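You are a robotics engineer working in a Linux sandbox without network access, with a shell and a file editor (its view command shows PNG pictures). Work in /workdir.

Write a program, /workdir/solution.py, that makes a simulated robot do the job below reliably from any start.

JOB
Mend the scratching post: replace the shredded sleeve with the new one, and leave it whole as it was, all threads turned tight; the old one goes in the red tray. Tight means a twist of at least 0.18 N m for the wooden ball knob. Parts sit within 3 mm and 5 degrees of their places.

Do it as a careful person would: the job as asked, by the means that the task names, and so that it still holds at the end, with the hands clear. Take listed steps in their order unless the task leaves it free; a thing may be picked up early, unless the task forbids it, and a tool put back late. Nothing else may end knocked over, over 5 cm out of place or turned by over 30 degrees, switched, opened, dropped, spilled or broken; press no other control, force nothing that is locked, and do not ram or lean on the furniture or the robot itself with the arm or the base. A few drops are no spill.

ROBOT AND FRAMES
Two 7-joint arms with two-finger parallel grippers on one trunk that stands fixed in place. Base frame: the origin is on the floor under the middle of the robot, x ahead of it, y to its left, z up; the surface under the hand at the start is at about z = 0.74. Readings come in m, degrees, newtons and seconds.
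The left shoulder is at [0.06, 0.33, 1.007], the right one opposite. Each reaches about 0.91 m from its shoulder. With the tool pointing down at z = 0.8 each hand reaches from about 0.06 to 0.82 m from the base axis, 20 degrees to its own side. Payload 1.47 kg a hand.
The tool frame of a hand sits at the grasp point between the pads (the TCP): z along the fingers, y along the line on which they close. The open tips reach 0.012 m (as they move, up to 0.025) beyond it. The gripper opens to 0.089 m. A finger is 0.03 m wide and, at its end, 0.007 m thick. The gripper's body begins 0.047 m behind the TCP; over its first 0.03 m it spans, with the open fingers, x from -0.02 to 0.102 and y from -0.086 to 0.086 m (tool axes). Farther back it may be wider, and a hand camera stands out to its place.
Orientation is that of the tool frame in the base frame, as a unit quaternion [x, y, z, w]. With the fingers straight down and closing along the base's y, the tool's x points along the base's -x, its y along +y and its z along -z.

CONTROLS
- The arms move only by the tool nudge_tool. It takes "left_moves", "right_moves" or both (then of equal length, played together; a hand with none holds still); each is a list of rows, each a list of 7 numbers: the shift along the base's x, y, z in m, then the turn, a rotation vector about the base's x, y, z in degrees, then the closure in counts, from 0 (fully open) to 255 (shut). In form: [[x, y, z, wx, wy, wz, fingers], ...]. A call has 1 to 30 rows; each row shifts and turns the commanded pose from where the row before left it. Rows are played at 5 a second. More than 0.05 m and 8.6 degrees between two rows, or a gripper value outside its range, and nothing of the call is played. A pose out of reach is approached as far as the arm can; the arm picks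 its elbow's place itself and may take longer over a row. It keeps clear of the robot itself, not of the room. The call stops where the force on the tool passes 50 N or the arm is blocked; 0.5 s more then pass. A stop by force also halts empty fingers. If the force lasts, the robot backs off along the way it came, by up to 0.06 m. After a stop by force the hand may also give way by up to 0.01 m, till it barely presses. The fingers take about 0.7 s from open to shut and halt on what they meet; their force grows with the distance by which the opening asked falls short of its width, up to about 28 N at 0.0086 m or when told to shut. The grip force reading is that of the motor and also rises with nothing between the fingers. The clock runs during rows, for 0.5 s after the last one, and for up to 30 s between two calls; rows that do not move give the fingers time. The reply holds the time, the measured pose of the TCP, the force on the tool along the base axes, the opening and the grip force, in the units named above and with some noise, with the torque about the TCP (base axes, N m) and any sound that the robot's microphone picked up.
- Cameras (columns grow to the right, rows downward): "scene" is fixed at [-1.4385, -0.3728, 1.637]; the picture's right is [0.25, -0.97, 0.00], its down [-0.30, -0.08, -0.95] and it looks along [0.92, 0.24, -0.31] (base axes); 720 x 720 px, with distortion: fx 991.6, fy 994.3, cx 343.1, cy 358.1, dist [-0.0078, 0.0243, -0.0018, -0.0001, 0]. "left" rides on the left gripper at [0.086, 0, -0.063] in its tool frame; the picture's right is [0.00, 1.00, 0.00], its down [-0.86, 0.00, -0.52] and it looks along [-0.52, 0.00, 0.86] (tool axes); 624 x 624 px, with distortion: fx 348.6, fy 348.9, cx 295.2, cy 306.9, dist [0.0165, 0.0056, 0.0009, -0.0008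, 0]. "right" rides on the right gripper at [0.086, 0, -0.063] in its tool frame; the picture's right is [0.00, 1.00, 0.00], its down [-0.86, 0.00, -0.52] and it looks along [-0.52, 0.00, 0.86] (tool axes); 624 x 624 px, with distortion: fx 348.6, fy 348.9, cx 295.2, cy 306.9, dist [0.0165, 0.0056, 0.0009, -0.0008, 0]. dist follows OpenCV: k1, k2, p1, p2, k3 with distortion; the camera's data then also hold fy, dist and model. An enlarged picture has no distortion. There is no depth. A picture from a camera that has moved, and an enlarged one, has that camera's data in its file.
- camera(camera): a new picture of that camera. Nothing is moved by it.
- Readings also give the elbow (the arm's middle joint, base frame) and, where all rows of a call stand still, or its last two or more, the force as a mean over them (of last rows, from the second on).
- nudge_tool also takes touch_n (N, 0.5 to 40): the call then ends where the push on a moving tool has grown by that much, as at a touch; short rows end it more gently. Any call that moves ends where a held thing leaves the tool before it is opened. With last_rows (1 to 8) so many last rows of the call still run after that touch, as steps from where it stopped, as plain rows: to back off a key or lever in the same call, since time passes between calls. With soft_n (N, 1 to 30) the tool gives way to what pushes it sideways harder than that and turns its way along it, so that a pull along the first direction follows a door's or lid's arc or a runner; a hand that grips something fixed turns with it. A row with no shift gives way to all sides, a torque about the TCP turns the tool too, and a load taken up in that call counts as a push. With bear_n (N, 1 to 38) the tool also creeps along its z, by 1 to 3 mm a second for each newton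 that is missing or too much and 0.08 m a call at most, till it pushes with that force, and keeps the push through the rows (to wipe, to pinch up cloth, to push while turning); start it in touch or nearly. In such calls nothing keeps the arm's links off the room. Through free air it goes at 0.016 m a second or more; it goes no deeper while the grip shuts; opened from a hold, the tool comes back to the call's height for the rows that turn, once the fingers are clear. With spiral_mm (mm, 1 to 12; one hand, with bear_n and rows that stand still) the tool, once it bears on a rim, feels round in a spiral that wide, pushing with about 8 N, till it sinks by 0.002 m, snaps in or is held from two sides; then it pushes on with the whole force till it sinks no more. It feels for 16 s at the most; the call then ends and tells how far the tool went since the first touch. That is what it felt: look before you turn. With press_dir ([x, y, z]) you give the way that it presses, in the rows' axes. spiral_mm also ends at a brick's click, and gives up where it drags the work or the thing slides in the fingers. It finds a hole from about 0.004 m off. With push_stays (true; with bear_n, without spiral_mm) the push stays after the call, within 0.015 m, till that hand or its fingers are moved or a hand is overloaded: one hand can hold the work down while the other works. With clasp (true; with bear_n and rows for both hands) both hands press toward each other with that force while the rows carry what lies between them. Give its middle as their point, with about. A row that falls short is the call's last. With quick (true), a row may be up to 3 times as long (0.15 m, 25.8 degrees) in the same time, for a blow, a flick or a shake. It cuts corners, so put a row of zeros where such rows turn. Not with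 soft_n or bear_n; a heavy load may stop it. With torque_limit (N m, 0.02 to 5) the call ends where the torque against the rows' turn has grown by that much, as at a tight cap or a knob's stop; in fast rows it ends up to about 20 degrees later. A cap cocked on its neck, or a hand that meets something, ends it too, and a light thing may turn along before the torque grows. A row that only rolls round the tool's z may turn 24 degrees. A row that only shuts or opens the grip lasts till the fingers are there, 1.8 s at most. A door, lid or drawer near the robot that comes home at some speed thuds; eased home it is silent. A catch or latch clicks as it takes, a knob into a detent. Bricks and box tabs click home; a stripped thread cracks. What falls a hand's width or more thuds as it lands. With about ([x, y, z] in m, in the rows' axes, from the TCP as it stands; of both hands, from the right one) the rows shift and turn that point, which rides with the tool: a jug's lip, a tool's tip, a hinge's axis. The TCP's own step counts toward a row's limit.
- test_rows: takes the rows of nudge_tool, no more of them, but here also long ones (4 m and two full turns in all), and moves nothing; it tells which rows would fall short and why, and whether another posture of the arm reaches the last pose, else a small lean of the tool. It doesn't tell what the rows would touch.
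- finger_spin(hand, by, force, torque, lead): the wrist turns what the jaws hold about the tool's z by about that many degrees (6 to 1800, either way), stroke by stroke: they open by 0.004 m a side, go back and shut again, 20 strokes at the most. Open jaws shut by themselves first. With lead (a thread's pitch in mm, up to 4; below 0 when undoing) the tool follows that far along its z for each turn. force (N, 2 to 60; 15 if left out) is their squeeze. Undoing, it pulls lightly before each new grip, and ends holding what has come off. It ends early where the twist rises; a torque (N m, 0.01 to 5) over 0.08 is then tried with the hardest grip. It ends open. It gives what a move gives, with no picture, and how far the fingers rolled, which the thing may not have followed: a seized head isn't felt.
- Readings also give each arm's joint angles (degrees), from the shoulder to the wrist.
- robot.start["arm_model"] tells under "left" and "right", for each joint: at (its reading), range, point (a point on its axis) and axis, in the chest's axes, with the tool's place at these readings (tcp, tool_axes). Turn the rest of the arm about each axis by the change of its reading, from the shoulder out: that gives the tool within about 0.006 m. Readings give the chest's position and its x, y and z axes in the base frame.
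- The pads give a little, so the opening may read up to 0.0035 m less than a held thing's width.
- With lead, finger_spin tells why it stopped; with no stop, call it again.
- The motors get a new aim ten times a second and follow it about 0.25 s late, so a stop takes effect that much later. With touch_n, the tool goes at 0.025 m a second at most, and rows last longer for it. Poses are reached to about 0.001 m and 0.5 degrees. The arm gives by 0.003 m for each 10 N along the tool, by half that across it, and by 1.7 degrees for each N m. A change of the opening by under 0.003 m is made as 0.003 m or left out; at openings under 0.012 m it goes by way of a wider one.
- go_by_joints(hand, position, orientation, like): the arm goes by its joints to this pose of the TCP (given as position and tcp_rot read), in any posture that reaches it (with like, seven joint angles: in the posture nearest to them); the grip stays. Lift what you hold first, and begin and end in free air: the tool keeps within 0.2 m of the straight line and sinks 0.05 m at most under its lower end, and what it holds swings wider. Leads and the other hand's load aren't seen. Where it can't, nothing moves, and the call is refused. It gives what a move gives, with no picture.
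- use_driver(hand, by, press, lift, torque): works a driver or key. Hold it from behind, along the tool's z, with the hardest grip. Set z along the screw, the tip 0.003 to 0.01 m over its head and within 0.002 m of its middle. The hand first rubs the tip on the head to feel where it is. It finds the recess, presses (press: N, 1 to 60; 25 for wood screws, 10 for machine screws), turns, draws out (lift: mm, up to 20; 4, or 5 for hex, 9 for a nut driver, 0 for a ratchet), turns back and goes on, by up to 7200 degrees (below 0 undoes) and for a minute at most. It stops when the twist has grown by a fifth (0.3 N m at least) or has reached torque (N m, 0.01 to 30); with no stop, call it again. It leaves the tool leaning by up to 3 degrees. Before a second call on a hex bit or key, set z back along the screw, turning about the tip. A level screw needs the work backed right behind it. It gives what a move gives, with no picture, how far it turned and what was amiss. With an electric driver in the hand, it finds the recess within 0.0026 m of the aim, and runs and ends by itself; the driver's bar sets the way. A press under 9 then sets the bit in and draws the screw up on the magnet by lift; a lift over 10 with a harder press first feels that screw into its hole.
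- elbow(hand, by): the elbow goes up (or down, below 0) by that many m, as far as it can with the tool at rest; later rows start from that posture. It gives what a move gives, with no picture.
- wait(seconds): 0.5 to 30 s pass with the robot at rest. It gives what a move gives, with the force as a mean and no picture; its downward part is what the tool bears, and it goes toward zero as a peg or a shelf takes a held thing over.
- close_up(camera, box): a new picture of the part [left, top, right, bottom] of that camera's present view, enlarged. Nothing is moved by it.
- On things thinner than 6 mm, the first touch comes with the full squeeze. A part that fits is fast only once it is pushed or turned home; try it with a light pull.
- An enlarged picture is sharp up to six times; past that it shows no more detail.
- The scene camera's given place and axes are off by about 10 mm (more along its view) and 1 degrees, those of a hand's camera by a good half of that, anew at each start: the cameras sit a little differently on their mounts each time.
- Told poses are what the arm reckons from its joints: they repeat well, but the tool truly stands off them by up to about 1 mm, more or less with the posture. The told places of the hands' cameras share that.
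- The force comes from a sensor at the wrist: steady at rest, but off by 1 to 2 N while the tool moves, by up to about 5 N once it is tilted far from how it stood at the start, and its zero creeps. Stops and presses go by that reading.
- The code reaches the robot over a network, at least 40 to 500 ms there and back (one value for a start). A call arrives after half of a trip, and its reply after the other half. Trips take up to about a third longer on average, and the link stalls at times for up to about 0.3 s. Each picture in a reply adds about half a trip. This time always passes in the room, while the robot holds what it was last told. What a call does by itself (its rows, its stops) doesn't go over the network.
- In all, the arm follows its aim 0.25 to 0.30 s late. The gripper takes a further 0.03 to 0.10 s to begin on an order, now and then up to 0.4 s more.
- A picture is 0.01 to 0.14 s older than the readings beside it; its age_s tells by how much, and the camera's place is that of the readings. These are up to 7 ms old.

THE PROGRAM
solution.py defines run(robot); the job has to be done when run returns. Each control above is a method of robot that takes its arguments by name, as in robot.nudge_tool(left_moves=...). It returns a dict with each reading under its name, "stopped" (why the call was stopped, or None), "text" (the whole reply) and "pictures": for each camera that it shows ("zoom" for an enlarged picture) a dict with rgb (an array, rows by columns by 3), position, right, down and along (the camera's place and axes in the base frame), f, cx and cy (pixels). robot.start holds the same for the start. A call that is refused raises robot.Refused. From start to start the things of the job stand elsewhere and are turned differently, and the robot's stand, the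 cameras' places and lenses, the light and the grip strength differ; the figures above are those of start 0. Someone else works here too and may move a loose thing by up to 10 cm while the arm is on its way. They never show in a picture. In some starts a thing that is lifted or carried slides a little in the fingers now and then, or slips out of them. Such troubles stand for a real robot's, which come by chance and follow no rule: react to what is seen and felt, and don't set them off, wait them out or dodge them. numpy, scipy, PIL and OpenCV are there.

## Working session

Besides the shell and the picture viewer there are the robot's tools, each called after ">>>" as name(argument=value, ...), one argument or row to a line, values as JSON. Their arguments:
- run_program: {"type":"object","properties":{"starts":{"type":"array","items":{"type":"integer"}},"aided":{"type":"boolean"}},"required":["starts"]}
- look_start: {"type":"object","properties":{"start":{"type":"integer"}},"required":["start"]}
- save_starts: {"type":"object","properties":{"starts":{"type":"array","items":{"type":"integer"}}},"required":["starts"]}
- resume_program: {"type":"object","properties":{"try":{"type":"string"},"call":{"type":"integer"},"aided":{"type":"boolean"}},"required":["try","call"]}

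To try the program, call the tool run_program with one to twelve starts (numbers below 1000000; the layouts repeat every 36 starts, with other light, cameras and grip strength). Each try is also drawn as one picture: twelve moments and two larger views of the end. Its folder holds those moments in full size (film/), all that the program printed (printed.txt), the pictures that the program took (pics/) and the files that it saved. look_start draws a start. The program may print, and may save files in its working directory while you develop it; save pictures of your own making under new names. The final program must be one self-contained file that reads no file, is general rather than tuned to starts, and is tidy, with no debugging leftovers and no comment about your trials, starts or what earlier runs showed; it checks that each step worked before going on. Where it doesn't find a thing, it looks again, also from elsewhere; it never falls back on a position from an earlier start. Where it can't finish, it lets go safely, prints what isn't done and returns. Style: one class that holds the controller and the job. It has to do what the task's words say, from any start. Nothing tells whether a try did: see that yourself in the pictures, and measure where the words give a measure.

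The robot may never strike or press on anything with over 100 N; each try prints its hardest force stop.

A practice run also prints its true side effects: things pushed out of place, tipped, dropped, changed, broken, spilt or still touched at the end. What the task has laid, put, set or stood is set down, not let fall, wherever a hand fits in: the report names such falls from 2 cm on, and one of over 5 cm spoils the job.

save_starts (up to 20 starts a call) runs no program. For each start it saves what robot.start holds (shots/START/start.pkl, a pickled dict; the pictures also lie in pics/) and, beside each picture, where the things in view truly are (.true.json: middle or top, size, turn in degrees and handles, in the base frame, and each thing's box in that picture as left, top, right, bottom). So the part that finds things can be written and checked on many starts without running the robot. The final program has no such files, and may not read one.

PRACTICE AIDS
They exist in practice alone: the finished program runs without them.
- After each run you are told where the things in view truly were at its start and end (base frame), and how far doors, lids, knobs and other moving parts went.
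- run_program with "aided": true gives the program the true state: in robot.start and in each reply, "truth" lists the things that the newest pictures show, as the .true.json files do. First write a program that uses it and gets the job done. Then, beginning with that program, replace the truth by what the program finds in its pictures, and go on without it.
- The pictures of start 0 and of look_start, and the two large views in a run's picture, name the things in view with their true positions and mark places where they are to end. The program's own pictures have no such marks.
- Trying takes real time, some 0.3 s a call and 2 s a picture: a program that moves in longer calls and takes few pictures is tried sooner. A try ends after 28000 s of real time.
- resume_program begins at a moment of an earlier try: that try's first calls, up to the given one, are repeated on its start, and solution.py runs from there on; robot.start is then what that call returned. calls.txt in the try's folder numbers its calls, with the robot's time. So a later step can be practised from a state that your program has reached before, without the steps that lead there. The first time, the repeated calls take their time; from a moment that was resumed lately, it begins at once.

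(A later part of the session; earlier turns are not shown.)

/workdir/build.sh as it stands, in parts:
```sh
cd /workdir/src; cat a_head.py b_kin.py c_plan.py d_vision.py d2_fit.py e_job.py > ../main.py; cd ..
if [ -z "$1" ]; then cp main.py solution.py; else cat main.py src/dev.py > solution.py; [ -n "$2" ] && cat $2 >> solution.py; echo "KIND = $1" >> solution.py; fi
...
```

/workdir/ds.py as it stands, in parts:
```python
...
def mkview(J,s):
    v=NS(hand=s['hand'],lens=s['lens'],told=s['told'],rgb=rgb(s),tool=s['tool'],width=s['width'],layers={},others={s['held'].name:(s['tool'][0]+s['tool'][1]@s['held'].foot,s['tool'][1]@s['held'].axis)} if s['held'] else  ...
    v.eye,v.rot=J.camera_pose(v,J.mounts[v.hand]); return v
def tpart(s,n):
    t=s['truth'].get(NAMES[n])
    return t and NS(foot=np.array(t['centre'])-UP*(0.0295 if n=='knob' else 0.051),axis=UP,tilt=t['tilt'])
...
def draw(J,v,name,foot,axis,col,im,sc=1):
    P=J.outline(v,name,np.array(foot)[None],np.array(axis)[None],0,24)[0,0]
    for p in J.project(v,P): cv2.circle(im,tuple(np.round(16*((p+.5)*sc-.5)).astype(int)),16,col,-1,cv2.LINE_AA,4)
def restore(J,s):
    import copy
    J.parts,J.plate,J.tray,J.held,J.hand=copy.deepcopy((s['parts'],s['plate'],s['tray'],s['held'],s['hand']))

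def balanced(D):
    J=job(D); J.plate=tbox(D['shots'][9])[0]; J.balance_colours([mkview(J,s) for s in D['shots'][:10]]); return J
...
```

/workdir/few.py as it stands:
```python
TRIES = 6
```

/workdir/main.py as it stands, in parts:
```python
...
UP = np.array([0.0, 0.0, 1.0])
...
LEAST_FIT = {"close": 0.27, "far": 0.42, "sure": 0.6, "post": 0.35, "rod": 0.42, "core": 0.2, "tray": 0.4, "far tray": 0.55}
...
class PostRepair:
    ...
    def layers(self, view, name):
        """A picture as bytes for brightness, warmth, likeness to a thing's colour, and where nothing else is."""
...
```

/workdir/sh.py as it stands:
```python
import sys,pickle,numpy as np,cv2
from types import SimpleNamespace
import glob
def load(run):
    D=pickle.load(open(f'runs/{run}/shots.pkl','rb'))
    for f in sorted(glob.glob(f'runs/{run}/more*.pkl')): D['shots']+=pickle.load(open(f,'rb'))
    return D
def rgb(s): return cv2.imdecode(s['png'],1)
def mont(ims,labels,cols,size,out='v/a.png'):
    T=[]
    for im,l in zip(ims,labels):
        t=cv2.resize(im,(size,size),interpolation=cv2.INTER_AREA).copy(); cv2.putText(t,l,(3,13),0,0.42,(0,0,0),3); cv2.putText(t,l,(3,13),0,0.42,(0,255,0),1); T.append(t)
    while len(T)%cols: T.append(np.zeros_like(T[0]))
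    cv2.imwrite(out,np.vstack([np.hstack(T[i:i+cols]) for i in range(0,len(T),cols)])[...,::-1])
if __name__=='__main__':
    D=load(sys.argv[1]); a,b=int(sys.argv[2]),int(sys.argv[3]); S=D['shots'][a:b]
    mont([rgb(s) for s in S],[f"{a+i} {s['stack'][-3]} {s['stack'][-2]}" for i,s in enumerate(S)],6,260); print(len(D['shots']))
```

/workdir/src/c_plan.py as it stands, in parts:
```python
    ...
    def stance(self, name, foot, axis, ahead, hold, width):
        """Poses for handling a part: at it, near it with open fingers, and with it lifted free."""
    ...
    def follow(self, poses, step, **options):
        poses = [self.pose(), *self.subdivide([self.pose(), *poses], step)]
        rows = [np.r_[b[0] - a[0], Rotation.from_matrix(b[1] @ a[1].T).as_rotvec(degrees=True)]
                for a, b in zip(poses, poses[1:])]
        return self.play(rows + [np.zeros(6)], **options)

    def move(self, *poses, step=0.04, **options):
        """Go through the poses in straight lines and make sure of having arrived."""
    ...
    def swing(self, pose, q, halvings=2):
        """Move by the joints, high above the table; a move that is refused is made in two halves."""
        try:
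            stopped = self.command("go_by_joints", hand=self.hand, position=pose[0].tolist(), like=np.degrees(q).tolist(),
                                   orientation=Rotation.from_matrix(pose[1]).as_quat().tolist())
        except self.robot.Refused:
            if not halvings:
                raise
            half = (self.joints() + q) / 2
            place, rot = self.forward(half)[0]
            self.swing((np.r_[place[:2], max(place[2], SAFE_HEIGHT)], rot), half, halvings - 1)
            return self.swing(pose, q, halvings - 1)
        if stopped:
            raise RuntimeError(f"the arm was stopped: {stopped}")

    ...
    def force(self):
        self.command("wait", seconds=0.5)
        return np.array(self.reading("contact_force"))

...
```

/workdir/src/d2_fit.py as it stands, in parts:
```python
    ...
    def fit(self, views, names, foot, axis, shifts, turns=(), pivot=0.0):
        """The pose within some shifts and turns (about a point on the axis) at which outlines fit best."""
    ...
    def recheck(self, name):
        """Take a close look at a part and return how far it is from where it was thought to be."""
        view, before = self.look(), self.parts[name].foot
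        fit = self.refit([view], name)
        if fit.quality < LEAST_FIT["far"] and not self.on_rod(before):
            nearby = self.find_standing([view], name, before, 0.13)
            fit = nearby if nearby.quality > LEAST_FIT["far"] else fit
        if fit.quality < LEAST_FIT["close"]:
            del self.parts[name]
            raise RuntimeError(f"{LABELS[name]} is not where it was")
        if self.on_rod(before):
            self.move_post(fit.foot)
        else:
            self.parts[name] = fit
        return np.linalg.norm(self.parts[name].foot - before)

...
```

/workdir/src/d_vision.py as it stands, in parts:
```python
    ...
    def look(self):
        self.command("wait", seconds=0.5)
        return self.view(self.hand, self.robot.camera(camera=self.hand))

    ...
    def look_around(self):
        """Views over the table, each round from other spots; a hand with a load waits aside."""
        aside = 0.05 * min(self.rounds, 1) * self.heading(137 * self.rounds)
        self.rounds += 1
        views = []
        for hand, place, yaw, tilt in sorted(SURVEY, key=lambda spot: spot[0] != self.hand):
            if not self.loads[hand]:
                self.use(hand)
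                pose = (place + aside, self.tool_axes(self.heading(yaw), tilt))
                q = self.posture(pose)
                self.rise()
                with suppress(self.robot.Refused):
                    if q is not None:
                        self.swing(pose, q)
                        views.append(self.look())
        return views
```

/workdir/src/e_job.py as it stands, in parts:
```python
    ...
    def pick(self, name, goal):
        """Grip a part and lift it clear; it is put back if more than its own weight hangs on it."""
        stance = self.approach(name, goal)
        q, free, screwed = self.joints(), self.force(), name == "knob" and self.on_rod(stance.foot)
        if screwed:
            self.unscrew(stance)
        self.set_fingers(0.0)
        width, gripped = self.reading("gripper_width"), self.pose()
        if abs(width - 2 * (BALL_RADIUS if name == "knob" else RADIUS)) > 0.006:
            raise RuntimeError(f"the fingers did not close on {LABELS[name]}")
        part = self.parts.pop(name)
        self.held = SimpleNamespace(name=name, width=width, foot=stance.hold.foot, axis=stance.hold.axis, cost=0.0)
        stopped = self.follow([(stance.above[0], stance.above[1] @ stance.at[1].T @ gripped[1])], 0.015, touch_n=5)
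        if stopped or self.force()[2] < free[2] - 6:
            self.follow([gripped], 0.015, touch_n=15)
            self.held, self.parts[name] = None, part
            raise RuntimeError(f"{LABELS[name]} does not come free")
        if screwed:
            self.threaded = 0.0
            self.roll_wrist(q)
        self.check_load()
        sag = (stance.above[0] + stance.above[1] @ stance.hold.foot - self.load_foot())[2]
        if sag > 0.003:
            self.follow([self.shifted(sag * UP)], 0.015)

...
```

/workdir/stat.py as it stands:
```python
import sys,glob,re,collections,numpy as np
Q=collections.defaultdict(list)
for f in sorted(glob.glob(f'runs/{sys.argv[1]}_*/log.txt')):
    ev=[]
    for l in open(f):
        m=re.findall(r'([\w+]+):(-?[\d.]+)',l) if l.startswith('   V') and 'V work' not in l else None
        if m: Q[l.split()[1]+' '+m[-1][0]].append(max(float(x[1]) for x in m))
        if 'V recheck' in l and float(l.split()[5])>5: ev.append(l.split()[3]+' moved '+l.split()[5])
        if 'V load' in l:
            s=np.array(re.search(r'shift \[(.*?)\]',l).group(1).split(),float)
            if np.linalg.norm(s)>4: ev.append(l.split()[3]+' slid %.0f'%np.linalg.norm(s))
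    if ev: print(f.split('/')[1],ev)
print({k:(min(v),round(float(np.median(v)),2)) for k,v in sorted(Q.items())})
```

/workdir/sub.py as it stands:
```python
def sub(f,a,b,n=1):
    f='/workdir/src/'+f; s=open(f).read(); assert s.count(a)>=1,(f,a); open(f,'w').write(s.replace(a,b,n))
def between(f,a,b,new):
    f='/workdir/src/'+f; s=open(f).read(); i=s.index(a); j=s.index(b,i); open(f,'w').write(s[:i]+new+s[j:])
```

```bash
cd /workdir && python3 stat.py 030; grep -B16 -A8 "PRINT Setback" runs/030_start118/log.txt | cut -c1-230 | head -40; echo ======; grep -B24 -A8 "PRINT Setback" runs/030_start119/log.txt | cut -c1-230 | head -40
```

```text
030_start118 ['old slid 37']
030_start119 ['blue slid 7']
030_start120 ['old slid 7']
030_start121 ['new slid 4']
030_start123 ['blue slid 4', 'new moved 52.7']
030_start124 ['knob slid 5', 'old moved 22.6', 'knob slid 4']
030_start125 ['old slid 8', 'old slid 5']
030_start126 ['old slid 16']
030_start153 ['new slid 6']
{'load blue': (0.73, 0.88), 'load knob': (0.51, 0.58), 'load new': (0.61, 0.74), 'load old': (0.58, 0.69), 'post core': (0.89, 0.92), 'post old+blue+knob': (0.46, 0.51), 'post rod': (0.66, 0.73), 'post rod+new': (0.64, 0.69), 'post rod+old': (0.58, 0.58), 'recheck blue': (0.7, 0.82), 'recheck knob': (0.55, 0.63), 'recheck new': (0.65, 0.74), 'recheck old': (0.45, 0.61), 'tray tray': (0.55, 0.74)}
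   379.3 r nudge_2  p[0.6268, -0.0177, 0.8402] F[0.6, -0.4, 0.1] w0.0889 q[-7, 41, 30, 98, 45, 40, 70]  
   381.4 r nudge_6  p[0.6269, -0.0733, 0.8889] F[0.8, -0.4, -0.1] w0.0889 q[-13, 33, 29, 100, 45, 49, 71]  
   V recheck #20 blue moved 0.4 err [-0.5 1.4 0.0] tilt 0.0/0 blue:0.84
PICK old
   386.9 r nudge_8  p[0.6273, -0.0736, 1.1601] F[0.6, -0.2, 0.0] w0.0889 q[-12, 22, 27, 74, 38, 77, 97]  
   391.8 r go_by_  p[0.5108, 0.1089, 1.1604] F[-0.1, 0.3, -0.1] w0.0889 q[56, 21, 5, 72, -50, 82, -94]  
   394.4 r nudge_8  p[0.5108, 0.1072, 0.8835] F[0.0, 0.2, -0.2] w0.0889 q[58, 31, 0, 99, -60, 56, -65]  
   395.8 r nudge_2  p[0.5115, 0.1083, 0.8852] F[-0.2, 0.0, -0.1] w0.0889 q[58, 31, 0, 98, -60, 56, -65]  
   397.1 r nudge_2  p[0.5115, 0.1083, 0.8852] F[-0.1, 0.0, -0.2] w0.0889 q[58, 31, 0, 98, -60, 56, -65]  
   V recheck #21 old moved 3.1 err [-3.3 -0.4 0.0] tilt 0.0/0 old:0.63
   403.2 r nudge_9 {'touch_n': 8} p[0.5585, 0.09, 0.8367] F[0.0, 0.4, -0.3] w0.0889 q[54, 38, -3, 95, -63, 50, -63]  
   V recheck #22 old moved 1.4 err [-1.9 -0.1 0.0] tilt 0.0/0 old:0.58
   406.8 r wait {'seconds': 0.5} p[0.5586, 0.0898, 0.8367] F[0.0, 0.3, -0.2] w0.0889 q[54, 38, -3, 95, -63, 50, -63]  
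   408.6 r nudge_2  p[0.5583, 0.0905, 0.837] F[-0.2, 0.4, 2.2] w0.0555 q[54, 38, -3, 95, -63, 50, -64]  
   413.5 r nudge_17 {'touch_n': 5} p[0.5582, 0.0896, 0.9257] F[-0.2, 1.2, -1.4] w0.0555 q[53, 30, 0, 94, -58, 56, -73] stopped in row 7 (right hand): the force on the tool changed by as much as was asked; the commanded pose now l 
   418.2 r nudge_7 {'touch_n': 15} p[0.5585, 0.0897, 0.837] F[-0.1, 0.3, -0.9] w0.0555 q[53, 38, -2, 95, -64, 51, -63]  
PRINT Setback: the shredded sleeve does not come free.
  File "solution.py", line 1199, in bring
    ~~~~~~~~~^^^^^^^^^^^^^^^^^^^^^^^^^^^^^^
    def pick(self, name, goal): self.log("PICK", name); super().pick(name, goal)
  File "solution.py", line 1095, in pick

BACKOFF
   419.8 r nudge_2  p[0.5587, 0.0898, 0.8372] F[-0.3, 0.3, -0.4] w0.0718 q[53, 38, -2, 95, -64, 50, -63]  
   422.4 r nudge_8 {'touch_n': 6} p[0.5587, 0.0897, 0.8674] F[-0.1, 0.2, -0.5] w0.0718 q[53, 35, -1, 96, -62, 52, -66]  
======
   V load #44 knob shift [-0.1 0.0 -0.1] err [0.6 0.3 0.1] tilt 4.9/4 knob:0.56 knob:0.55
   V post #44 2 err [0.6 1.9] yaw 1.0 core:0.92
   583.1 l nudge_3  p[0.5984, 0.1804, 1.0334] F[0.9, -0.4, -0.3] w0.0387 q[9, 12, 7, 92, -1, 71, -4]  
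   584.5 l nudge_3  p[0.602, 0.1798, 1.0261] F[1.2, -0.3, -0.1] w0.0387 q[10, 18, 7, 85, -3, 78, -3]  
   586.4 l nudge_10 {'touch_n': 3} p[0.6019, 0.179, 1.0201] F[0.9, -2.4, -1.0] w0.0387 q[10, 18, 7, 86, -2, 77, -3] stopped in row 5 (left hand): the force on the tool changed by as much as was asked; the commanded pose now li 
   588.8 l nudge_8 {'bear_n': 4, 'soft_n': 1, 'press_dir': [0, 0, -1]} p[0.6018, 0.1791, 1.0207] F[1.4, -1.9, 3.5] w0.0387 q[10, 17, 7, 86, -2, 77, -3]  
   590.2 l nudge_3  p[0.6041, 0.1797, 1.0234] F[1.0, -0.9, 0.1] w0.0387 q[10, 18, 7, 85, -2, 78, -3]  
   591.4 l nudge_2  p[0.604, 0.1802, 1.026] F[1.1, -0.6, -0.2] w0.0387 q[10, 18, 7, 85, -2, 78, -3]  
   593.2 l nudge_10 {'touch_n': 3} p[0.6032, 0.1797, 1.0217] F[0.6, -0.8, 0.5] w0.0387 q[10, 18, 7, 85, -2, 78, -3] stopped in row 5 (left hand): the force on the tool changed by as much as was asked; the commanded pose now li 
   595.6 l nudge_8 {'bear_n': 4, 'soft_n': 1, 'press_dir': [0, 0, -1]} p[0.6031, 0.1793, 1.0214] F[0.0, -0.9, 3.2] w0.0387 q[10, 18, 7, 86, -2, 77, -3]  
   597.1 l nudge_3  p[0.603, 0.1818, 1.0242] F[0.9, -0.7, -0.3] w0.0387 q[10, 18, 7, 85, -3, 79, -3]  
   598.3 l nudge_2  p[0.6031, 0.1816, 1.0266] F[1.1, -0.9, -0.3] w0.0387 q[9, 17, 7, 85, -2, 78, -4]  
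   600.0 l nudge_10 {'touch_n': 3} p[0.6026, 0.1816, 1.0224] F[0.6, -0.9, 0.9] w0.0387 q[9, 17, 7, 86, -2, 77, -4] stopped in row 4 (left hand): the force on the tool changed by as much as was asked; the commanded pose now li 
   602.4 l nudge_8 {'bear_n': 4, 'soft_n': 1, 'press_dir': [0, 0, -1]} p[0.6026, 0.1816, 1.0224] F[0.1, -0.8, 3.5] w0.0387 q[9, 17, 7, 86, -2, 77, -4]  
   603.6 l nudge_2  p[0.6003, 0.1811, 1.0239] F[1.2, -0.7, -0.3] w0.0387 q[9, 17, 7, 86, -2, 77, -3]  
   604.8 l nudge_2  p[0.6012, 0.1809, 1.0264] F[1.1, -0.9, -0.2] w0.0387 q[10, 17, 7, 85, -3, 78, -3]  
   606.6 l nudge_10 {'touch_n': 3} p[0.601, 0.1808, 1.0223] F[1.4, -0.8, 0.5] w0.0387 q[10, 17, 7, 86, -3, 78, -3] stopped in row 5 (left hand): the force on the tool changed by as much as was asked; the commanded pose now li 
   609.0 l nudge_8 {'bear_n': 4, 'soft_n': 1, 'press_dir': [0, 0, -1]} p[0.601, 0.1808, 1.0223] F[0.4, -0.4, 3.2] w0.0387 q[10, 17, 7, 86, -3, 78, -3]  
   610.2 l nudge_2  p[0.5995, 0.18, 1.0233] F[1.2, -1.0, -0.2] w0.0387 q[10, 17, 7, 86, -3, 78, -2]  
   611.4 l nudge_2  p[0.5995, 0.1793, 1.0269] F[1.0, -0.9, -0.2] w0.0387 q[10, 16, 8, 86, -2, 77, -3]  
   613.4 l nudge_10 {'touch_n': 3} p[0.5998, 0.1793, 1.0206] F[1.2, -0.8, -0.1] w0.0387 q[10, 16, 7, 87, -2, 76, -3] stopped in row 6 (left hand): the force on the tool changed by as much as was asked; the commanded pose now li 
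   615.9 l nudge_8 {'bear_n': 4, 'soft_n': 1, 'press_dir': [0, 0, -1]} p[0.6, 0.1788, 1.0167] F[0.4, -0.9, 3.1] w0.0387 q[10, 17, 7, 88, -2, 76, -3]  
   618.3 l nudge_8 {'bear_n': 4, 'soft_n': 1.5, 'press_dir': [0, 0, -1]} p[0.6004, 0.1791, 1.0167] F[2.6, -1.5, 4.5] w0.0387 q[4, 16, 14, 88, -4, 75, -66]  
   620.7 l nudge_8 {'bear_n': 4, 'soft_n': 1.5, 'press_dir': [0, 0, 1]} p[0.6006, 0.1795, 1.0318] F[0.9, -1.3, -0.2] w0.0387 q[4, 17, 14, 86, -4, 78, -66]  
PRINT Setback: the knob's thread does not catch.
  File "solution.py", line 1321, in put
                                                              ~~~~~~~~~~~^^^^^^^^^^^^^
    self.start_thread(stance)
  File "solution.py", line 1026, in start_thread

BACKOFF
   623.2 l nudge_8 {'touch_n': 6} p[0.6004, 0.1794, 1.0618] F[1.3, -0.5, -0.5] w0.0387 q[4, 17, 14, 80, -4, 83, -66]  
   624.8 l nudge_4  p[0.6006, 0.1797, 1.1599] F[1.2, -1.1, -0.5] w0.0387 q[7, 25, 15, 52, -6, 103, -65]  
```

```bash
cd /workdir && grep -B6 -A18 "PRINT Setback" runs/030_start120/log.txt | cut -c1-200 | head -70; grep -n -i "refus\|no way" runs/030_start120/calls.txt | cut -c1-300 | head -20
```

```text
   V load #23 old shift [3.6 -0.8 -1.4] err [1.5 -0.7 -1.1] tilt 0.2/0 old:0.69 old:0.69
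PUT old tray
   402.6 r nudge_4  p[0.4472, 0.2562, 1.1601] F[-1.0, -0.2, 0.5] w0.056 q[67, 34, 5, 54, -49, 78, -104]  
   402.6 r go_by_  p[0.4472, 0.2562, 1.1601] F[-1.0, -0.2, 0.5] w0.056 q[67, 34, 5, 54, -49, 78, -104]  
   402.6 r go_by_  p[0.4472, 0.2562, 1.1601] F[-1.0, -0.2, 0.5] w0.056 q[67, 34, 5, 54, -49, 78, -104]  
   402.6 r go_by_  p[0.4472, 0.2562, 1.1601] F[-1.0, -0.2, 0.5] w0.056 q[67, 34, 5, 54, -49, 78, -104]  
PRINT Setback: it found no way there; nothing moved.
  File "solution.py", line 449, in command
                 ~~~~~~~~~~~~~~~~~~~~~~~~~~~~^^^^^^^^^^^^^

BACKOFF
   404.1 r nudge_2 {'touch_n': 6} p[0.4475, 0.2562, 1.1597] F[-1.0, -0.2, 0.6] w0.056 q[67, 34, 5, 54, -49, 78, -104]  
PUT old tray
   404.1 r go_by_  p[0.4475, 0.2562, 1.1597] F[-1.0, -0.2, 0.6] w0.056 q[67, 34, 5, 54, -49, 78, -104]  
   404.1 r go_by_  p[0.4475, 0.2562, 1.1597] F[-1.0, -0.2, 0.6] w0.056 q[67, 34, 5, 54, -49, 78, -104]  
   407.0 r go_by_  p[0.393, 0.2716, 1.1603] F[-0.8, 0.1, -0.3] w0.0556 q[68, 31, 1, 52, -25, 77, -51]  
   407.0 r go_by_  p[0.393, 0.2716, 1.1603] F[-0.8, 0.1, -0.3] w0.0556 q[68, 31, 1, 52, -25, 77, -51]  
PRINT Setback: it found no way there; nothing moved.
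  File "solution.py", line 449, in command
                 ~~~~~~~~~~~~~~~~~~~~~~~~~~~~^^^^^^^^^^^^^

BACKOFF
   408.3 r nudge_2 {'touch_n': 6} p[0.3932, 0.2716, 1.1601] F[-0.7, 0.2, 0.0] w0.0556 q[68, 31, 1, 52, -25, 77, -52]  
   412.1 r go_by_  p[0.2995, -0.5603, 1.2] F[0.1, -0.3, -1.1] w0.0556 q[-43, -22, 0, 100, 0, 102, 91]  
   417.9 l go_by_  p[0.3235, 0.2542, 1.1804] F[0.2, -0.4, 0.1] w0.0699 q[17, -30, -1, 108, 1, 106, -164]  
   425.8 l go_by_  p[0.3834, 0.2742, 1.16] F[0.2, -0.3, 0.2] w0.0699 q[10, -26, 0, 110, 0, 96, 120]  
   432.2 l go_by_  p[0.4234, 0.1339, 1.1597] F[0.4, -0.5, 0.4] w0.0699 q[38, -11, -4, 97, -9, 94, -91]  
   V post #26 3 err [0.3 -0.2] yaw 0.0 rod:0.77
   V tray #26 3 err [-0.7 -0.6] yaw -0.0 tray:0.79
   V work [('new', 'err [-0.0 -1.2 0.0] tilt 0.0/0'), ('knob', 'err [-0.6 -0.3 0.5] tilt 0.0/0'), ('blue', 'err [1.9 -0.4 0.0] tilt 0.0/0')] new:0.79 knob:0.56 blue:0.50 cpu 1
   438.7 l go_by_  p[0.3, 0.5596, 1.2] F[0.3, -0.5, 0.2] w0.0699 q[-43, -22, 0, 100, 0, 102, 92]  
PUT old tray
   445.7 r nudge_30  p[0.3121, 0.2594, 0.8726] F[0.0, 0.1, -0.2] w0.0556 q[16, 43, 49, 101, 24, 36, 88]  
   446.8 r nudge_2  p[0.3124, 0.2857, 0.8613] F[0.5, 0.2, -0.5] w0.0556 q[21, 49, 47, 94, 22, 38, 86]  
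```

```bash
cd /workdir && grep -n "go_by" runs/030_start120/calls.txt | sed -n 13,26p | cut -c1-330; grep -A34 "PRINT Setback" runs/030_start119/log.txt | cut -c1-200 | tail -28; sed -n '/445.7 r nudge_30/,+16p' runs/030_start120/log.txt | cut -c1-170
```

```text
93:93 374.6 s go_by_joints
109:109 407.0 s go_by_joints
111:111 412.1 s go_by_joints
112:112 417.9 s go_by_joints
115:115 425.8 s go_by_joints
118:118 432.2 s go_by_joints
121:121 438.7 s go_by_joints
135:135 467.7 s go_by_joints
176:176 535.7 s go_by_joints
208:208 586.1 s go_by_joints
209:209 590.9 s go_by_joints
262:262 828.9 s go_by_joints
   623.2 l nudge_8 {'touch_n': 6} p[0.6004, 0.1794, 1.0618] F[1.3, -0.5, -0.5] w0.0387 q[4, 17, 14, 80, -4, 83, -66]  
   624.8 l nudge_4  p[0.6006, 0.1797, 1.1599] F[1.2, -1.1, -0.5] w0.0387 q[7, 25, 15, 52, -6, 103, -65]  
PUT knob rod
   628.3 l nudge_13  p[0.5405, 0.1955, 1.033] F[1.3, -0.9, -0.2] w0.0387 q[8, 1, 8, 106, -3, 69, 28]  
   V load #45 knob shift [1.7 0.1 0.9] err [1.2 1.1 0.5] tilt 6.7/7 knob:0.63 knob:0.63
   V post #45 1 err [0.5 2.3] yaw 1.0 core:0.92
   632.3 l nudge_6  p[0.5975, 0.179, 1.0316] F[1.2, -1.1, -0.3] w0.0387 q[9, 14, 8, 90, -4, 74, 28]  
   V load #46 knob shift [-0.0 0.1 -0.0] err [0.7 0.6 -0.1] tilt 5.2/5 knob:0.55 knob:0.55
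   V post #46 2 err [0.5 2.3] yaw 1.0 core:0.92
   635.6 l nudge_3  p[0.5976, 0.1789, 1.0323] F[1.3, -0.8, -0.2] w0.0387 q[9, 14, 8, 89, -4, 75, 28]  
   637.0 l nudge_3  p[0.6014, 0.18, 1.0254] F[1.4, -0.8, -0.1] w0.0387 q[8, 19, 8, 83, -2, 80, 27]  
   639.0 l nudge_10 {'touch_n': 3} p[0.6014, 0.1791, 1.0199] F[1.0, -1.8, -0.1] w0.0387 q[9, 19, 8, 84, -2, 80, 27] stopped in row 6 (left hand): the force on the tool changed by as much as was asked;
   641.4 l nudge_8 {'bear_n': 4, 'soft_n': 1, 'press_dir': [0, 0, -1]} p[0.6014, 0.1791, 1.0168] F[1.0, -1.4, 0.0] w0.0387 q[9, 19, 8, 84, -2, 79, 27]  
   643.8 l nudge_8 {'bear_n': 4, 'soft_n': 1.5, 'press_dir': [0, 0, -1]} p[0.6009, 0.1777, 1.0158] F[-1.3, -1.7, 4.6] w0.0387 q[4, 18, 16, 86, -7, 78, -34]  
   646.2 l nudge_8 {'bear_n': 4, 'soft_n': 1.5, 'press_dir': [0, 0, 1]} p[0.6013, 0.1776, 1.0159] F[-1.0, -1.0, -7.3] w0.0387 q[4, 18, 16, 86, -7, 78, -34]  
   648.6 l nudge_2  p[0.6013, 0.1776, 1.016] F[1.0, -1.0, 0.2] w0.0699 q[4, 18, 16, 86, -7, 77, -34]  
   651.5 l nudge_10  p[0.6018, 0.1779, 1.0191] F[1.0, -1.2, 0.5] w0.0699 q[10, 18, 8, 85, -5, 78, 27]  
   652.7 l nudge_2  p[0.602, 0.1781, 1.0168] F[1.1, -1.1, 0.0] w0.0699 q[10, 18, 8, 86, -4, 78, 26]  
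   654.7 l nudge_6  p[0.5622, 0.1704, 1.0616] F[1.1, -1.1, -0.2] w0.0705 q[10, 7, 9, 93, -3, 77, 30]  
   V recheck #47 knob moved 1.7 err [0.1 0.7 -0.2] tilt 0.0/0 knob:0.57
TIGHTEN
   657.8 l nudge_2  p[0.5614, 0.1727, 1.0612] F[1.2, -1.3, 0.1] w0.0699 q[10, 5, 9, 97, -4, 74, 30]  
   659.1 l nudge_2  p[0.5614, 0.1726, 1.0612] F[1.2, -1.3, 0.0] w0.0705 q[10, 5, 9, 97, -4, 74, 30]  
   V recheck #48 knob moved 0.3 err [0.1 1.0 -0.2] tilt 0.0/0 knob:0.60
   664.2 l nudge_8 {'touch_n': 8} p[0.6017, 0.1789, 1.0162] F[0.9, -0.7, -0.2] w0.0699 q[9, 17, 8, 87, -2, 76, 27]  
   V recheck #49 knob moved 0.0 err [0.2 0.9 -0.2] tilt 0.0/0 knob:0.64
   732.6 l finger {'by': 1800, 'torque': 0.28} p[0.6006, 0.1784, 1.0132] F[1.6, -0.8, 0.2] w0.0573 q[-6, 18, 27, 88, -9, 76, -158]  fingers rolled: 1090.0 | strokes: 7
   797.0 l finger {'by': 1800, 'torque': 0.28} p[0.6009, 0.178, 1.0109] F[1.3, -0.7, 0.5] w0.0573 q[-6, 18, 26, 89, -8, 75, -159]  fingers rolled: 900.0 | strokes: 6
   445.7 r nudge_30  p[0.3121, 0.2594, 0.8726] F[0.0, 0.1, -0.2] w0.0556 q[16, 43, 49, 101, 24, 36, 88]  
   446.8 r nudge_2  p[0.3124, 0.2857, 0.8613] F[0.5, 0.2, -0.5] w0.0556 q[21, 49, 47, 94, 22, 38, 86]  
   447.9 r nudge_2  p[0.3111, 0.2871, 0.8642] F[0.3, 0.5, -0.6] w0.0556 q[21, 49, 47, 94, 22, 38, 87]  
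   V load #27 old shift [0.1 -0.5 -7.2] err [-0.9 1.0 -0.6] tilt 2.0/1 old:0.77 old:0.76
   V tray #27 1 err [0.4 -0.1] yaw 1.1 tray:0.71
   450.8 r nudge_3  p[0.3138, 0.2848, 0.8709] F[0.5, 0.5, -0.7] w0.0556 q[19, 49, 49, 94, 23, 38, 84]  
   453.5 r nudge_10 {'touch_n': 4} p[0.3141, 0.2855, 0.8299] F[0.4, 0.4, -0.3] w0.0556 q[20, 53, 47, 94, 23, 35, 82]  
   455.1 r nudge_9 {'touch_n': 4} p[0.3142, 0.2857, 0.8281] F[0.3, 0.2, 0.6] w0.0556 q[20, 54, 47, 94, 23, 36, 82] stopped in row 5 (right hand): the force on the tool ch
   456.6 r nudge_2  p[0.3136, 0.2849, 0.8281] F[0.4, 0.4, 0.3] w0.0888 q[20, 53, 47, 94, 23, 35, 82]  
   458.4 r nudge_6  p[0.3503, 0.2416, 0.8753] F[0.3, 0.6, 0.2] w0.0888 q[12, 46, 49, 97, 24, 43, 81]  
   V recheck #28 old moved 0.4 err [-1.0 1.3 0.0] tilt 0.0/0 old:0.58
PICK new
   463.0 r nudge_9  p[0.35, 0.2414, 1.1606] F[0.3, 0.4, 0.3] w0.0888 q[14, 32, 52, 69, 23, 73, 104]  
   467.7 r go_by_  p[0.3598, 0.077, 1.1606] F[-1.0, -0.1, 1.6] w0.0888 q[71, -5, 2, 103, -49, 79, -88]  
   470.1 r nudge_9  p[0.3592, 0.0771, 0.8596] F[-0.9, -0.2, 1.6] w0.0888 q[67, 15, 3, 126, -67, 53, -51]  
   471.2 r nudge_2  p[0.3597, 0.0771, 0.8607] F[-1.0, -0.1, 1.4] w0.0888 q[67, 14, 3, 126, -67, 54, -52]  
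   472.3 r nudge_2  p[0.3597, 0.077, 0.8607] F[-1.1, -0.1, 1.3] w0.0888 q[67, 15, 3, 126, -67, 54, -52]  
```

```bash
cd /workdir && grep -B12 -A6 "old moved 22" runs/030_start124/log.txt | cut -c1-190
```

```text
   410.2 r wait {'seconds': 0.5} p[0.5424, -0.0348, 1.073] F[-0.1, -0.4, -1.8] w0.0561 q[11, 5, 5, 106, 52, 64, 85]  
   V load #23 old shift [0.1 1.0 -1.0] err [-0.5 1.3 -1.0] tilt 0.3/0 old:0.77 old:0.77
PUT old tray
   415.9 r nudge_13  p[0.2898, 0.0131, 0.8638] F[-0.2, -0.3, -1.4] w0.0561 q[20, 9, 15, 132, 49, 65, 43]  
   417.2 r nudge_2  p[0.2914, 0.0143, 0.8627] F[-0.1, -0.4, -1.3] w0.0561 q[20, 10, 15, 132, 49, 65, 43]  
   V load #24 old shift [-0.5 0.1 0.3] err [-0.8 0.4 -0.0] tilt 0.6/0 old:0.67 old:0.65
   V tray #24 1 err [0.9 -0.5] yaw -1.2 tray:0.75
   420.9 r nudge_3  p[0.292, 0.0137, 0.8624] F[-0.8, -0.1, -1.2] w0.0561 q[20, 10, 15, 132, 49, 66, 42]  
   423.7 r nudge_9 {'touch_n': 4} p[0.2918, 0.0139, 0.8225] F[0.2, 0.0, -1.3] w0.0555 q[20, 16, 15, 132, 50, 61, 38]  
   425.5 r nudge_9 {'touch_n': 4} p[0.2918, 0.0142, 0.8179] F[0.3, 0.0, -0.8] w0.0555 q[20, 16, 15, 132, 50, 60, 38] stopped in row 5 (right hand): the force on the tool changed by as much a
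   427.0 r nudge_2  p[0.2918, 0.0142, 0.8179] F[0.3, 0.0, -0.7] w0.0888 q[20, 16, 15, 132, 50, 60, 38]  
   429.1 r nudge_6  p[0.3344, -0.0215, 0.8664] F[-0.1, -0.1, -0.2] w0.0888 q[16, 13, 11, 127, 44, 71, 41]  
   V recheck #25 old moved 22.6 err [-13.0 19.5 0.0] tilt 0.0/0 old:0.38 old:0.45 old:0.38 old:0.30 old:0.32
PICK new
   434.0 r nudge_6  p[0.3597, -0.1777, 0.8611] F[0.2, 0.1, -0.9] w0.0888 q[2, 2, -1, 140, 44, 72, 34]  
   435.3 r nudge_2  p[0.3598, -0.1777, 0.8611] F[0.1, 0.1, -0.9] w0.0888 q[2, 2, -1, 140, 44, 72, 34]  
   V recheck #26 new moved 0.8 err [0.5 -0.8 0.0] tilt 0.0/0 new:0.77
   441.3 r nudge_9 {'touch_n': 8} p[0.3343, -0.1313, 0.8126] F[0.2, 0.0, -0.5] w0.0888 q[7, 7, 4, 145, 52, 61, 31]  
   V recheck #27 new moved 0.4 err [0.8 -1.1 0.0] tilt 0.0/0 new:0.83
```

```bash
cd /workdir && cat > t13.py <<'E'
from ds import *
D=load('030_start124'); J=balanced(D); s=D['shots'][24]; restore(J,s); v=mkview(J,s)
im=v.rgb.copy(); t=tpart(s,'old'); draw(J,v,'old',t.foot,UP,(0,255,0),im); draw(J,v,'old',t.foot+[-.013,.0195,0],UP,(0,0,255),im)
L=J.layers(v,'old')
mont([im,np.dstack([L[...,2]]*3)],['a','like'],2,624)
E
python3 t13.py
```

```text
(no output)
```

View /workdir/v/a.png

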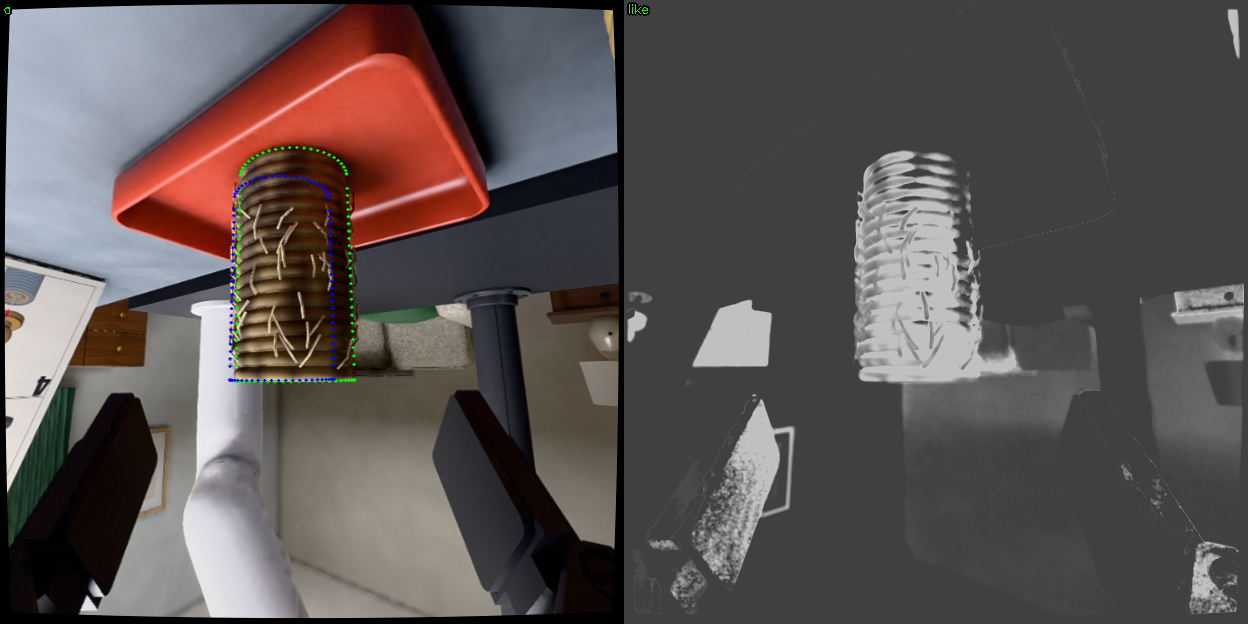

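```bash
cd /workdir && python3 - <<'E'
from sub import *
sub('d2_fit.py','''fit = nearby if nearby.quality > LEAST_FIT["far"] else fit''','''fit = nearby if nearby.quality > max(LEAST_FIT["far"], fit.quality + 0.15) else fit''')
sub('c_plan.py','''a move that is refused is made in two halves."""''','''one that is refused is made in halves, at last by rows."""''')
sub('c_plan.py','''            if not halvings:
                raise
''','''            if not halvings:
                return self.move(pose)
''')
sub('d_vision.py','''                with suppress(self.robot.Refused):
                    if q is not None:
                        self.swing(pose, q)
                        views.append(self.look())
''','''                if q is not None:
                    self.swing(pose, q)
                    views.append(self.look())
''')
sub('e_job.py','''        stopped = self.follow([(stance.above[0], stance.above[1] @ stance.at[1].T @ gripped[1])], 0.015, touch_n=5)
        if stopped or self.force()[2] < free[2] - 6:
''','''        if not self.lift((stance.above[0], stance.above[1] @ stance.at[1].T @ gripped[1]), free):
''')
sub('e_job.py','''    def pick(self, name, goal):
        """Grip a part and lift it clear; it is put back if more than its own weight hangs on it."""
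''','''    def lift(self, pose, free):
        """Raise the load to a pose, pausing at each snag; False if more than its own weight hangs on it."""
        for _ in range(3):
            stopped = self.follow([pose], 0.015, touch_n=5)
            if self.force()[2] < free[2] - 6:
                return False
            if not stopped:
                return True
        return False

    def pick(self, name, goal):
        """Grip a part and lift it clear; it is put back if it sticks."""
''')
E
bash build.sh Dev few.py; grep -n "" runs/030_start120/calls.txt | sed -n 104,110p
```

```text
1262 main.py
104:104 399.0 s wait
105:105 400.1 s wait
106:106 400.3 s camera
107:107 402.6 s nudge_tool
108:108 404.1 s nudge_tool
109:109 407.0 s go_by_joints
110:110 408.3 s nudge_tool
```

>>> run_program(
  starts=[156,127,128,129,130,131,132,133,134,135],
  aided=true,
)

```text
start 156: the program ran to its end; ended at 883 s after 279 calls; force stops 0; side effects: none; picture: runs/031_start156/film.png
truly, at the start (base frame, m): scratching post base middle [0.535, 0.262, 0.861], turned 4.0 degrees; new sleeve middle [0.418, 0.068, 0.791], turned 36.0 degrees; blue sleeve middle [0.535, 0.262, 0.917], turned 4.0 degrees; wooden ball knob middle [0.535, 0.262, 0.997], turned 4.0 degrees; shredded sleeve middle [0.535, 0.262, 0.815], turned 4.0 degrees; post scrap top [0.307, 0.294, 0.744], turned 29.0 degrees; leaflet middle [0.426, 0.582, 0.873], turned 17.0 degrees
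truly, at the end (base frame, m): scratching post base middle [0.534, 0.261, 0.861], turned 4.0 degrees; new sleeve middle [0.535, 0.262, 0.815], turned 56.0 degrees; blue sleeve middle [0.534, 0.261, 0.917], turned 2.0 degrees; wooden ball knob middle [0.534, 0.261, 0.997], turned 20.0 degrees; shredded sleeve middle [0.309, 0.292, 0.795], turned 134.0 degrees; post scrap top [0.307, 0.294, 0.744], turned 29.0 degrees; leaflet middle [0.426, 0.582, 0.873], turned 17.0 degrees
Setback: the arm fell short of its goal.
Setback: the arm fell short of its goal.
The post is mended.

start 127: the program ran to its end; ended at 735 s after 226 calls; force stops 0; side effects: none; picture: runs/031_start127/film.png
truly, at the start (base frame, m): scratching post base middle [0.63, 0.113, 0.861], turned -4.0 degrees; new sleeve middle [0.373, 0.015, 0.791], turned -86.0 degrees; blue sleeve middle [0.63, 0.113, 0.917], turned -4.0 degrees; wooden ball knob middle [0.63, 0.113, 0.997], turned -4.0 degrees; shredded sleeve middle [0.63, 0.113, 0.815], turned -4.0 degrees; post scrap top [0.388, 0.153, 0.744], turned 2.0 degrees
truly, at the end (base frame, m): scratching post base middle [0.63, 0.113, 0.861], turned -5.0 degrees; new sleeve middle [0.631, 0.112, 0.815], turned -106.0 degrees; blue sleeve middle [0.63, 0.113, 0.917], turned -1.0 degrees; wooden ball knob middle [0.63, 0.113, 0.997], turned -52.0 degrees; shredded sleeve middle [0.384, 0.151, 0.795], turned 18.0 degrees; post scrap top [0.388, 0.153, 0.744], turned 2.0 degrees
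The post is mended.

start 128: the program ran to its end; ended at 864 s after 279 calls; force stops 0; side effects: none; picture: runs/031_start128/film.png
truly, at the start (base frame, m): scratching post base middle [0.585, 0.016, 0.861], turned -2.0 degrees; new sleeve middle [0.307, -0.115, 0.791], turned 88.0 degrees; blue sleeve middle [0.585, 0.016, 0.917], turned -2.0 degrees; wooden ball knob middle [0.585, 0.016, 0.997], turned -2.0 degrees; shredded sleeve middle [0.585, 0.016, 0.815], turned -2.0 degrees; post scrap top [0.371, 0.027, 0.744], turned 8.0 degrees
truly, at the end (base frame, m): scratching post base middle [0.584, 0.016, 0.861], turned -2.0 degrees; new sleeve middle [0.584, 0.017, 0.815], turned 95.0 degrees; blue sleeve middle [0.585, 0.016, 0.917], turned -9.0 degrees; wooden ball knob middle [0.584, 0.016, 0.997], turned -5.0 degrees; shredded sleeve middle [0.372, 0.031, 0.795], turned 9.0 degrees; post scrap top [0.371, 0.027, 0.744], turned 8.0 degrees
Setback: the new sleeve slipped out of the fingers.
The post is mended.

start 129: the program ran to its end; ended at 748 s after 237 calls; force stops 0; side effects: none; picture: runs/031_start129/film.png
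truly, at the start (base frame, m): scratching post base middle [0.557, 0.143, 0.861], turned 7.0 degrees; new sleeve middle [0.315, -0.001, 0.791], turned -167.0 degrees; blue sleeve middle [0.557, 0.143, 0.917], turned 7.0 degrees; wooden ball knob middle [0.557, 0.143, 0.997], turned 7.0 degrees; shredded sleeve middle [0.557, 0.143, 0.815], turned 7.0 degrees; post scrap top [0.329, 0.15, 0.744], turned 21.0 degrees
truly, at the end (base frame, m): scratching post base middle [0.557, 0.143, 0.861], turned 7.0 degrees; new sleeve middle [0.557, 0.144, 0.815], turned 172.0 degrees; blue sleeve middle [0.558, 0.143, 0.917], turned 27.0 degrees; wooden ball knob middle [0.557, 0.143, 0.997], turned 19.0 degrees; shredded sleeve middle [0.331, 0.15, 0.795], turned 27.0 degrees; post scrap top [0.329, 0.15, 0.744], turned 21.0 degrees; leaflet middle [0.492, 0.475, 0.873], turned 2.0 degrees
The post is mended.

start 130: the program ran to its end; ended at 752 s after 236 calls; force stops 0; side effects: none; picture: runs/031_start130/film.png
truly, at the start (base frame, m): scratching post base middle [0.528, 0.049, 0.861], turned 16.0 degrees; new sleeve middle [0.325, -0.14, 0.791], turned 20.0 degrees; blue sleeve middle [0.528, 0.049, 0.917], turned 16.0 degrees; wooden ball knob middle [0.528, 0.049, 0.997], turned 16.0 degrees; shredded sleeve middle [0.528, 0.049, 0.815], turned 16.0 degrees; post scrap top [0.295, 0.008, 0.744], turned 5.0 degrees; leaflet middle [0.442, 0.311, 0.873], turned 3.0 degrees
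truly, at the end (base frame, m): scratching post base middle [0.527, 0.049, 0.861], turned 16.0 degrees; new sleeve middle [0.527, 0.051, 0.815], turned 0.0 degrees; blue sleeve middle [0.528, 0.05, 0.917], turned 16.0 degrees; wooden ball knob middle [0.527, 0.049, 0.997], turned 25.0 degrees; shredded sleeve middle [0.297, 0.007, 0.795], turned 55.0 degrees; post scrap top [0.295, 0.008, 0.744], turned 5.0 degrees
The post is mended.

start 131: the program ran to its end; ended at 778 s after 236 calls; force stops 0; side effects: none; picture: runs/031_start131/film.png
truly, at the start (base frame, m): scratching post base middle [0.655, -0.021, 0.861], turned 12.0 degrees; new sleeve middle [0.385, -0.113, 0.791], turned -100.0 degrees; blue sleeve middle [0.655, -0.021, 0.917], turned 12.0 degrees; wooden ball knob middle [0.655, -0.021, 0.997], turned 12.0 degrees; shredded sleeve middle [0.655, -0.021, 0.815], turned 12.0 degrees; post scrap top [0.406, 0.055, 0.744], turned -1.0 degrees
truly, at the end (base frame, m): scratching post base middle [0.655, -0.021, 0.861], turned 14.0 degrees; new sleeve middle [0.654, -0.021, 0.815], turned -99.0 degrees; blue sleeve middle [0.655, -0.021, 0.917], turned 13.0 degrees; wooden ball knob middle [0.655, -0.021, 0.997], turned -5.0 degrees; shredded sleeve middle [0.403, 0.055, 0.795], turned 33.0 degrees; post scrap top [0.406, 0.055, 0.744], turned -1.0 degrees
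The post is mended.

start 132: the program ran to its end; ended at 772 s after 238 calls; force stops 0; side effects: none; picture: runs/031_start132/film.png
truly, at the start (base frame, m): scratching post base middle [0.606, 0.105, 0.861], turned 0.0 degrees; new sleeve middle [0.38, -0.012, 0.791], turned 22.0 degrees; blue sleeve middle [0.606, 0.105, 0.917], turned 0.0 degrees; wooden ball knob middle [0.606, 0.105, 0.997], turned 0.0 degrees; shredded sleeve middle [0.606, 0.105, 0.815], turned 0.0 degrees; post scrap top [0.385, 0.146, 0.744], turned 3.0 degrees
truly, at the end (base frame, m): scratching post base middle [0.605, 0.105, 0.861], turned 1.0 degrees; new sleeve middle [0.605, 0.104, 0.815], turned 2.0 degrees; blue sleeve middle [0.606, 0.106, 0.917], turned 0.0 degrees; wooden ball knob middle [0.605, 0.105, 0.997], turned -47.0 degrees; shredded sleeve middle [0.385, 0.145, 0.795], turned 20.0 degrees; post scrap top [0.385, 0.146, 0.744], turned 3.0 degrees
The post is mended.

start 133: the program ran to its end; ended at 778 s after 225 calls; force stops 0; side effects: none; picture: runs/031_start133/film.png
truly, at the start (base frame, m): scratching post base middle [0.595, -0.12, 0.861], turned -10.0 degrees; new sleeve middle [0.353, -0.185, 0.791], turned -34.0 degrees; blue sleeve middle [0.595, -0.12, 0.917], turned -10.0 degrees; wooden ball knob middle [0.595, -0.12, 0.997], turned -10.0 degrees; shredded sleeve middle [0.595, -0.12, 0.815], turned -10.0 degrees; post scrap top [0.372, -0.023, 0.744], turned -24.0 degrees; red tray middle [0.372, -0.023, 0.752], turned -24.0 degrees
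truly, at the end (base frame, m): scratching post base middle [0.595, -0.12, 0.861], turned -10.0 degrees; new sleeve middle [0.595, -0.121, 0.815], turned -64.0 degrees; blue sleeve middle [0.595, -0.119, 0.917], turned 0.0 degrees; wooden ball knob middle [0.595, -0.12, 0.997], turned 6.0 degrees; shredded sleeve middle [0.377, -0.028, 0.795], turned 21.0 degrees
The post is mended.

start 134: the program ran to its end; ended at 813 s after 233 calls; force stops 0; side effects: none; picture: runs/031_start134/film.png
truly, at the start (base frame, m): scratching post base middle [0.562, 0.069, 0.861], turned -15.0 degrees; new sleeve middle [0.521, -0.114, 0.791], turned 113.0 degrees; blue sleeve middle [0.562, 0.069, 0.917], turned -15.0 degrees; wooden ball knob middle [0.562, 0.069, 0.997], turned -15.0 degrees; shredded sleeve middle [0.562, 0.069, 0.815], turned -15.0 degrees; post scrap top [0.36, 0.138, 0.744], turned 2.0 degrees
truly, at the end (base frame, m): scratching post base middle [0.56, 0.068, 0.861], turned -14.0 degrees; new sleeve middle [0.56, 0.069, 0.815], turned 123.0 degrees; blue sleeve middle [0.561, 0.068, 0.917], turned 7.0 degrees; wooden ball knob middle [0.56, 0.068, 0.997], turned -68.0 degrees; shredded sleeve middle [0.362, 0.142, 0.795], turned -25.0 degrees; post scrap top [0.36, 0.138, 0.744], turned 2.0 degrees
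The post is mended.

start 135: the program ran to its end; ended at 722 s after 225 calls; force stops 0; side effects: none; picture: runs/031_start135/film.png
truly, at the start (base frame, m): scratching post base middle [0.563, -0.019, 0.861], turned -10.0 degrees; new sleeve middle [0.379, -0.149, 0.791], turned 176.0 degrees; blue sleeve middle [0.563, -0.019, 0.917], turned -10.0 degrees; wooden ball knob middle [0.563, -0.019, 0.997], turned -10.0 degrees; shredded sleeve middle [0.563, -0.019, 0.815], turned -10.0 degrees; post scrap top [0.334, 0.096, 0.744], turned -4.0 degrees; red tray middle [0.334, 0.096, 0.752], turned -4.0 degrees
truly, at the end (base frame, m): scratching post base middle [0.563, -0.019, 0.861], turned -10.0 degrees; new sleeve middle [0.563, -0.019, 0.815], turned 169.0 degrees; blue sleeve middle [0.564, -0.019, 0.917], turned 10.0 degrees; wooden ball knob middle [0.563, -0.019, 0.997], turned 3.0 degrees; shredded sleeve middle [0.335, 0.097, 0.795], turned -9.0 degrees; post scrap top [0.334, 0.096, 0.744], turned -4.0 degrees
The post is mended.
```

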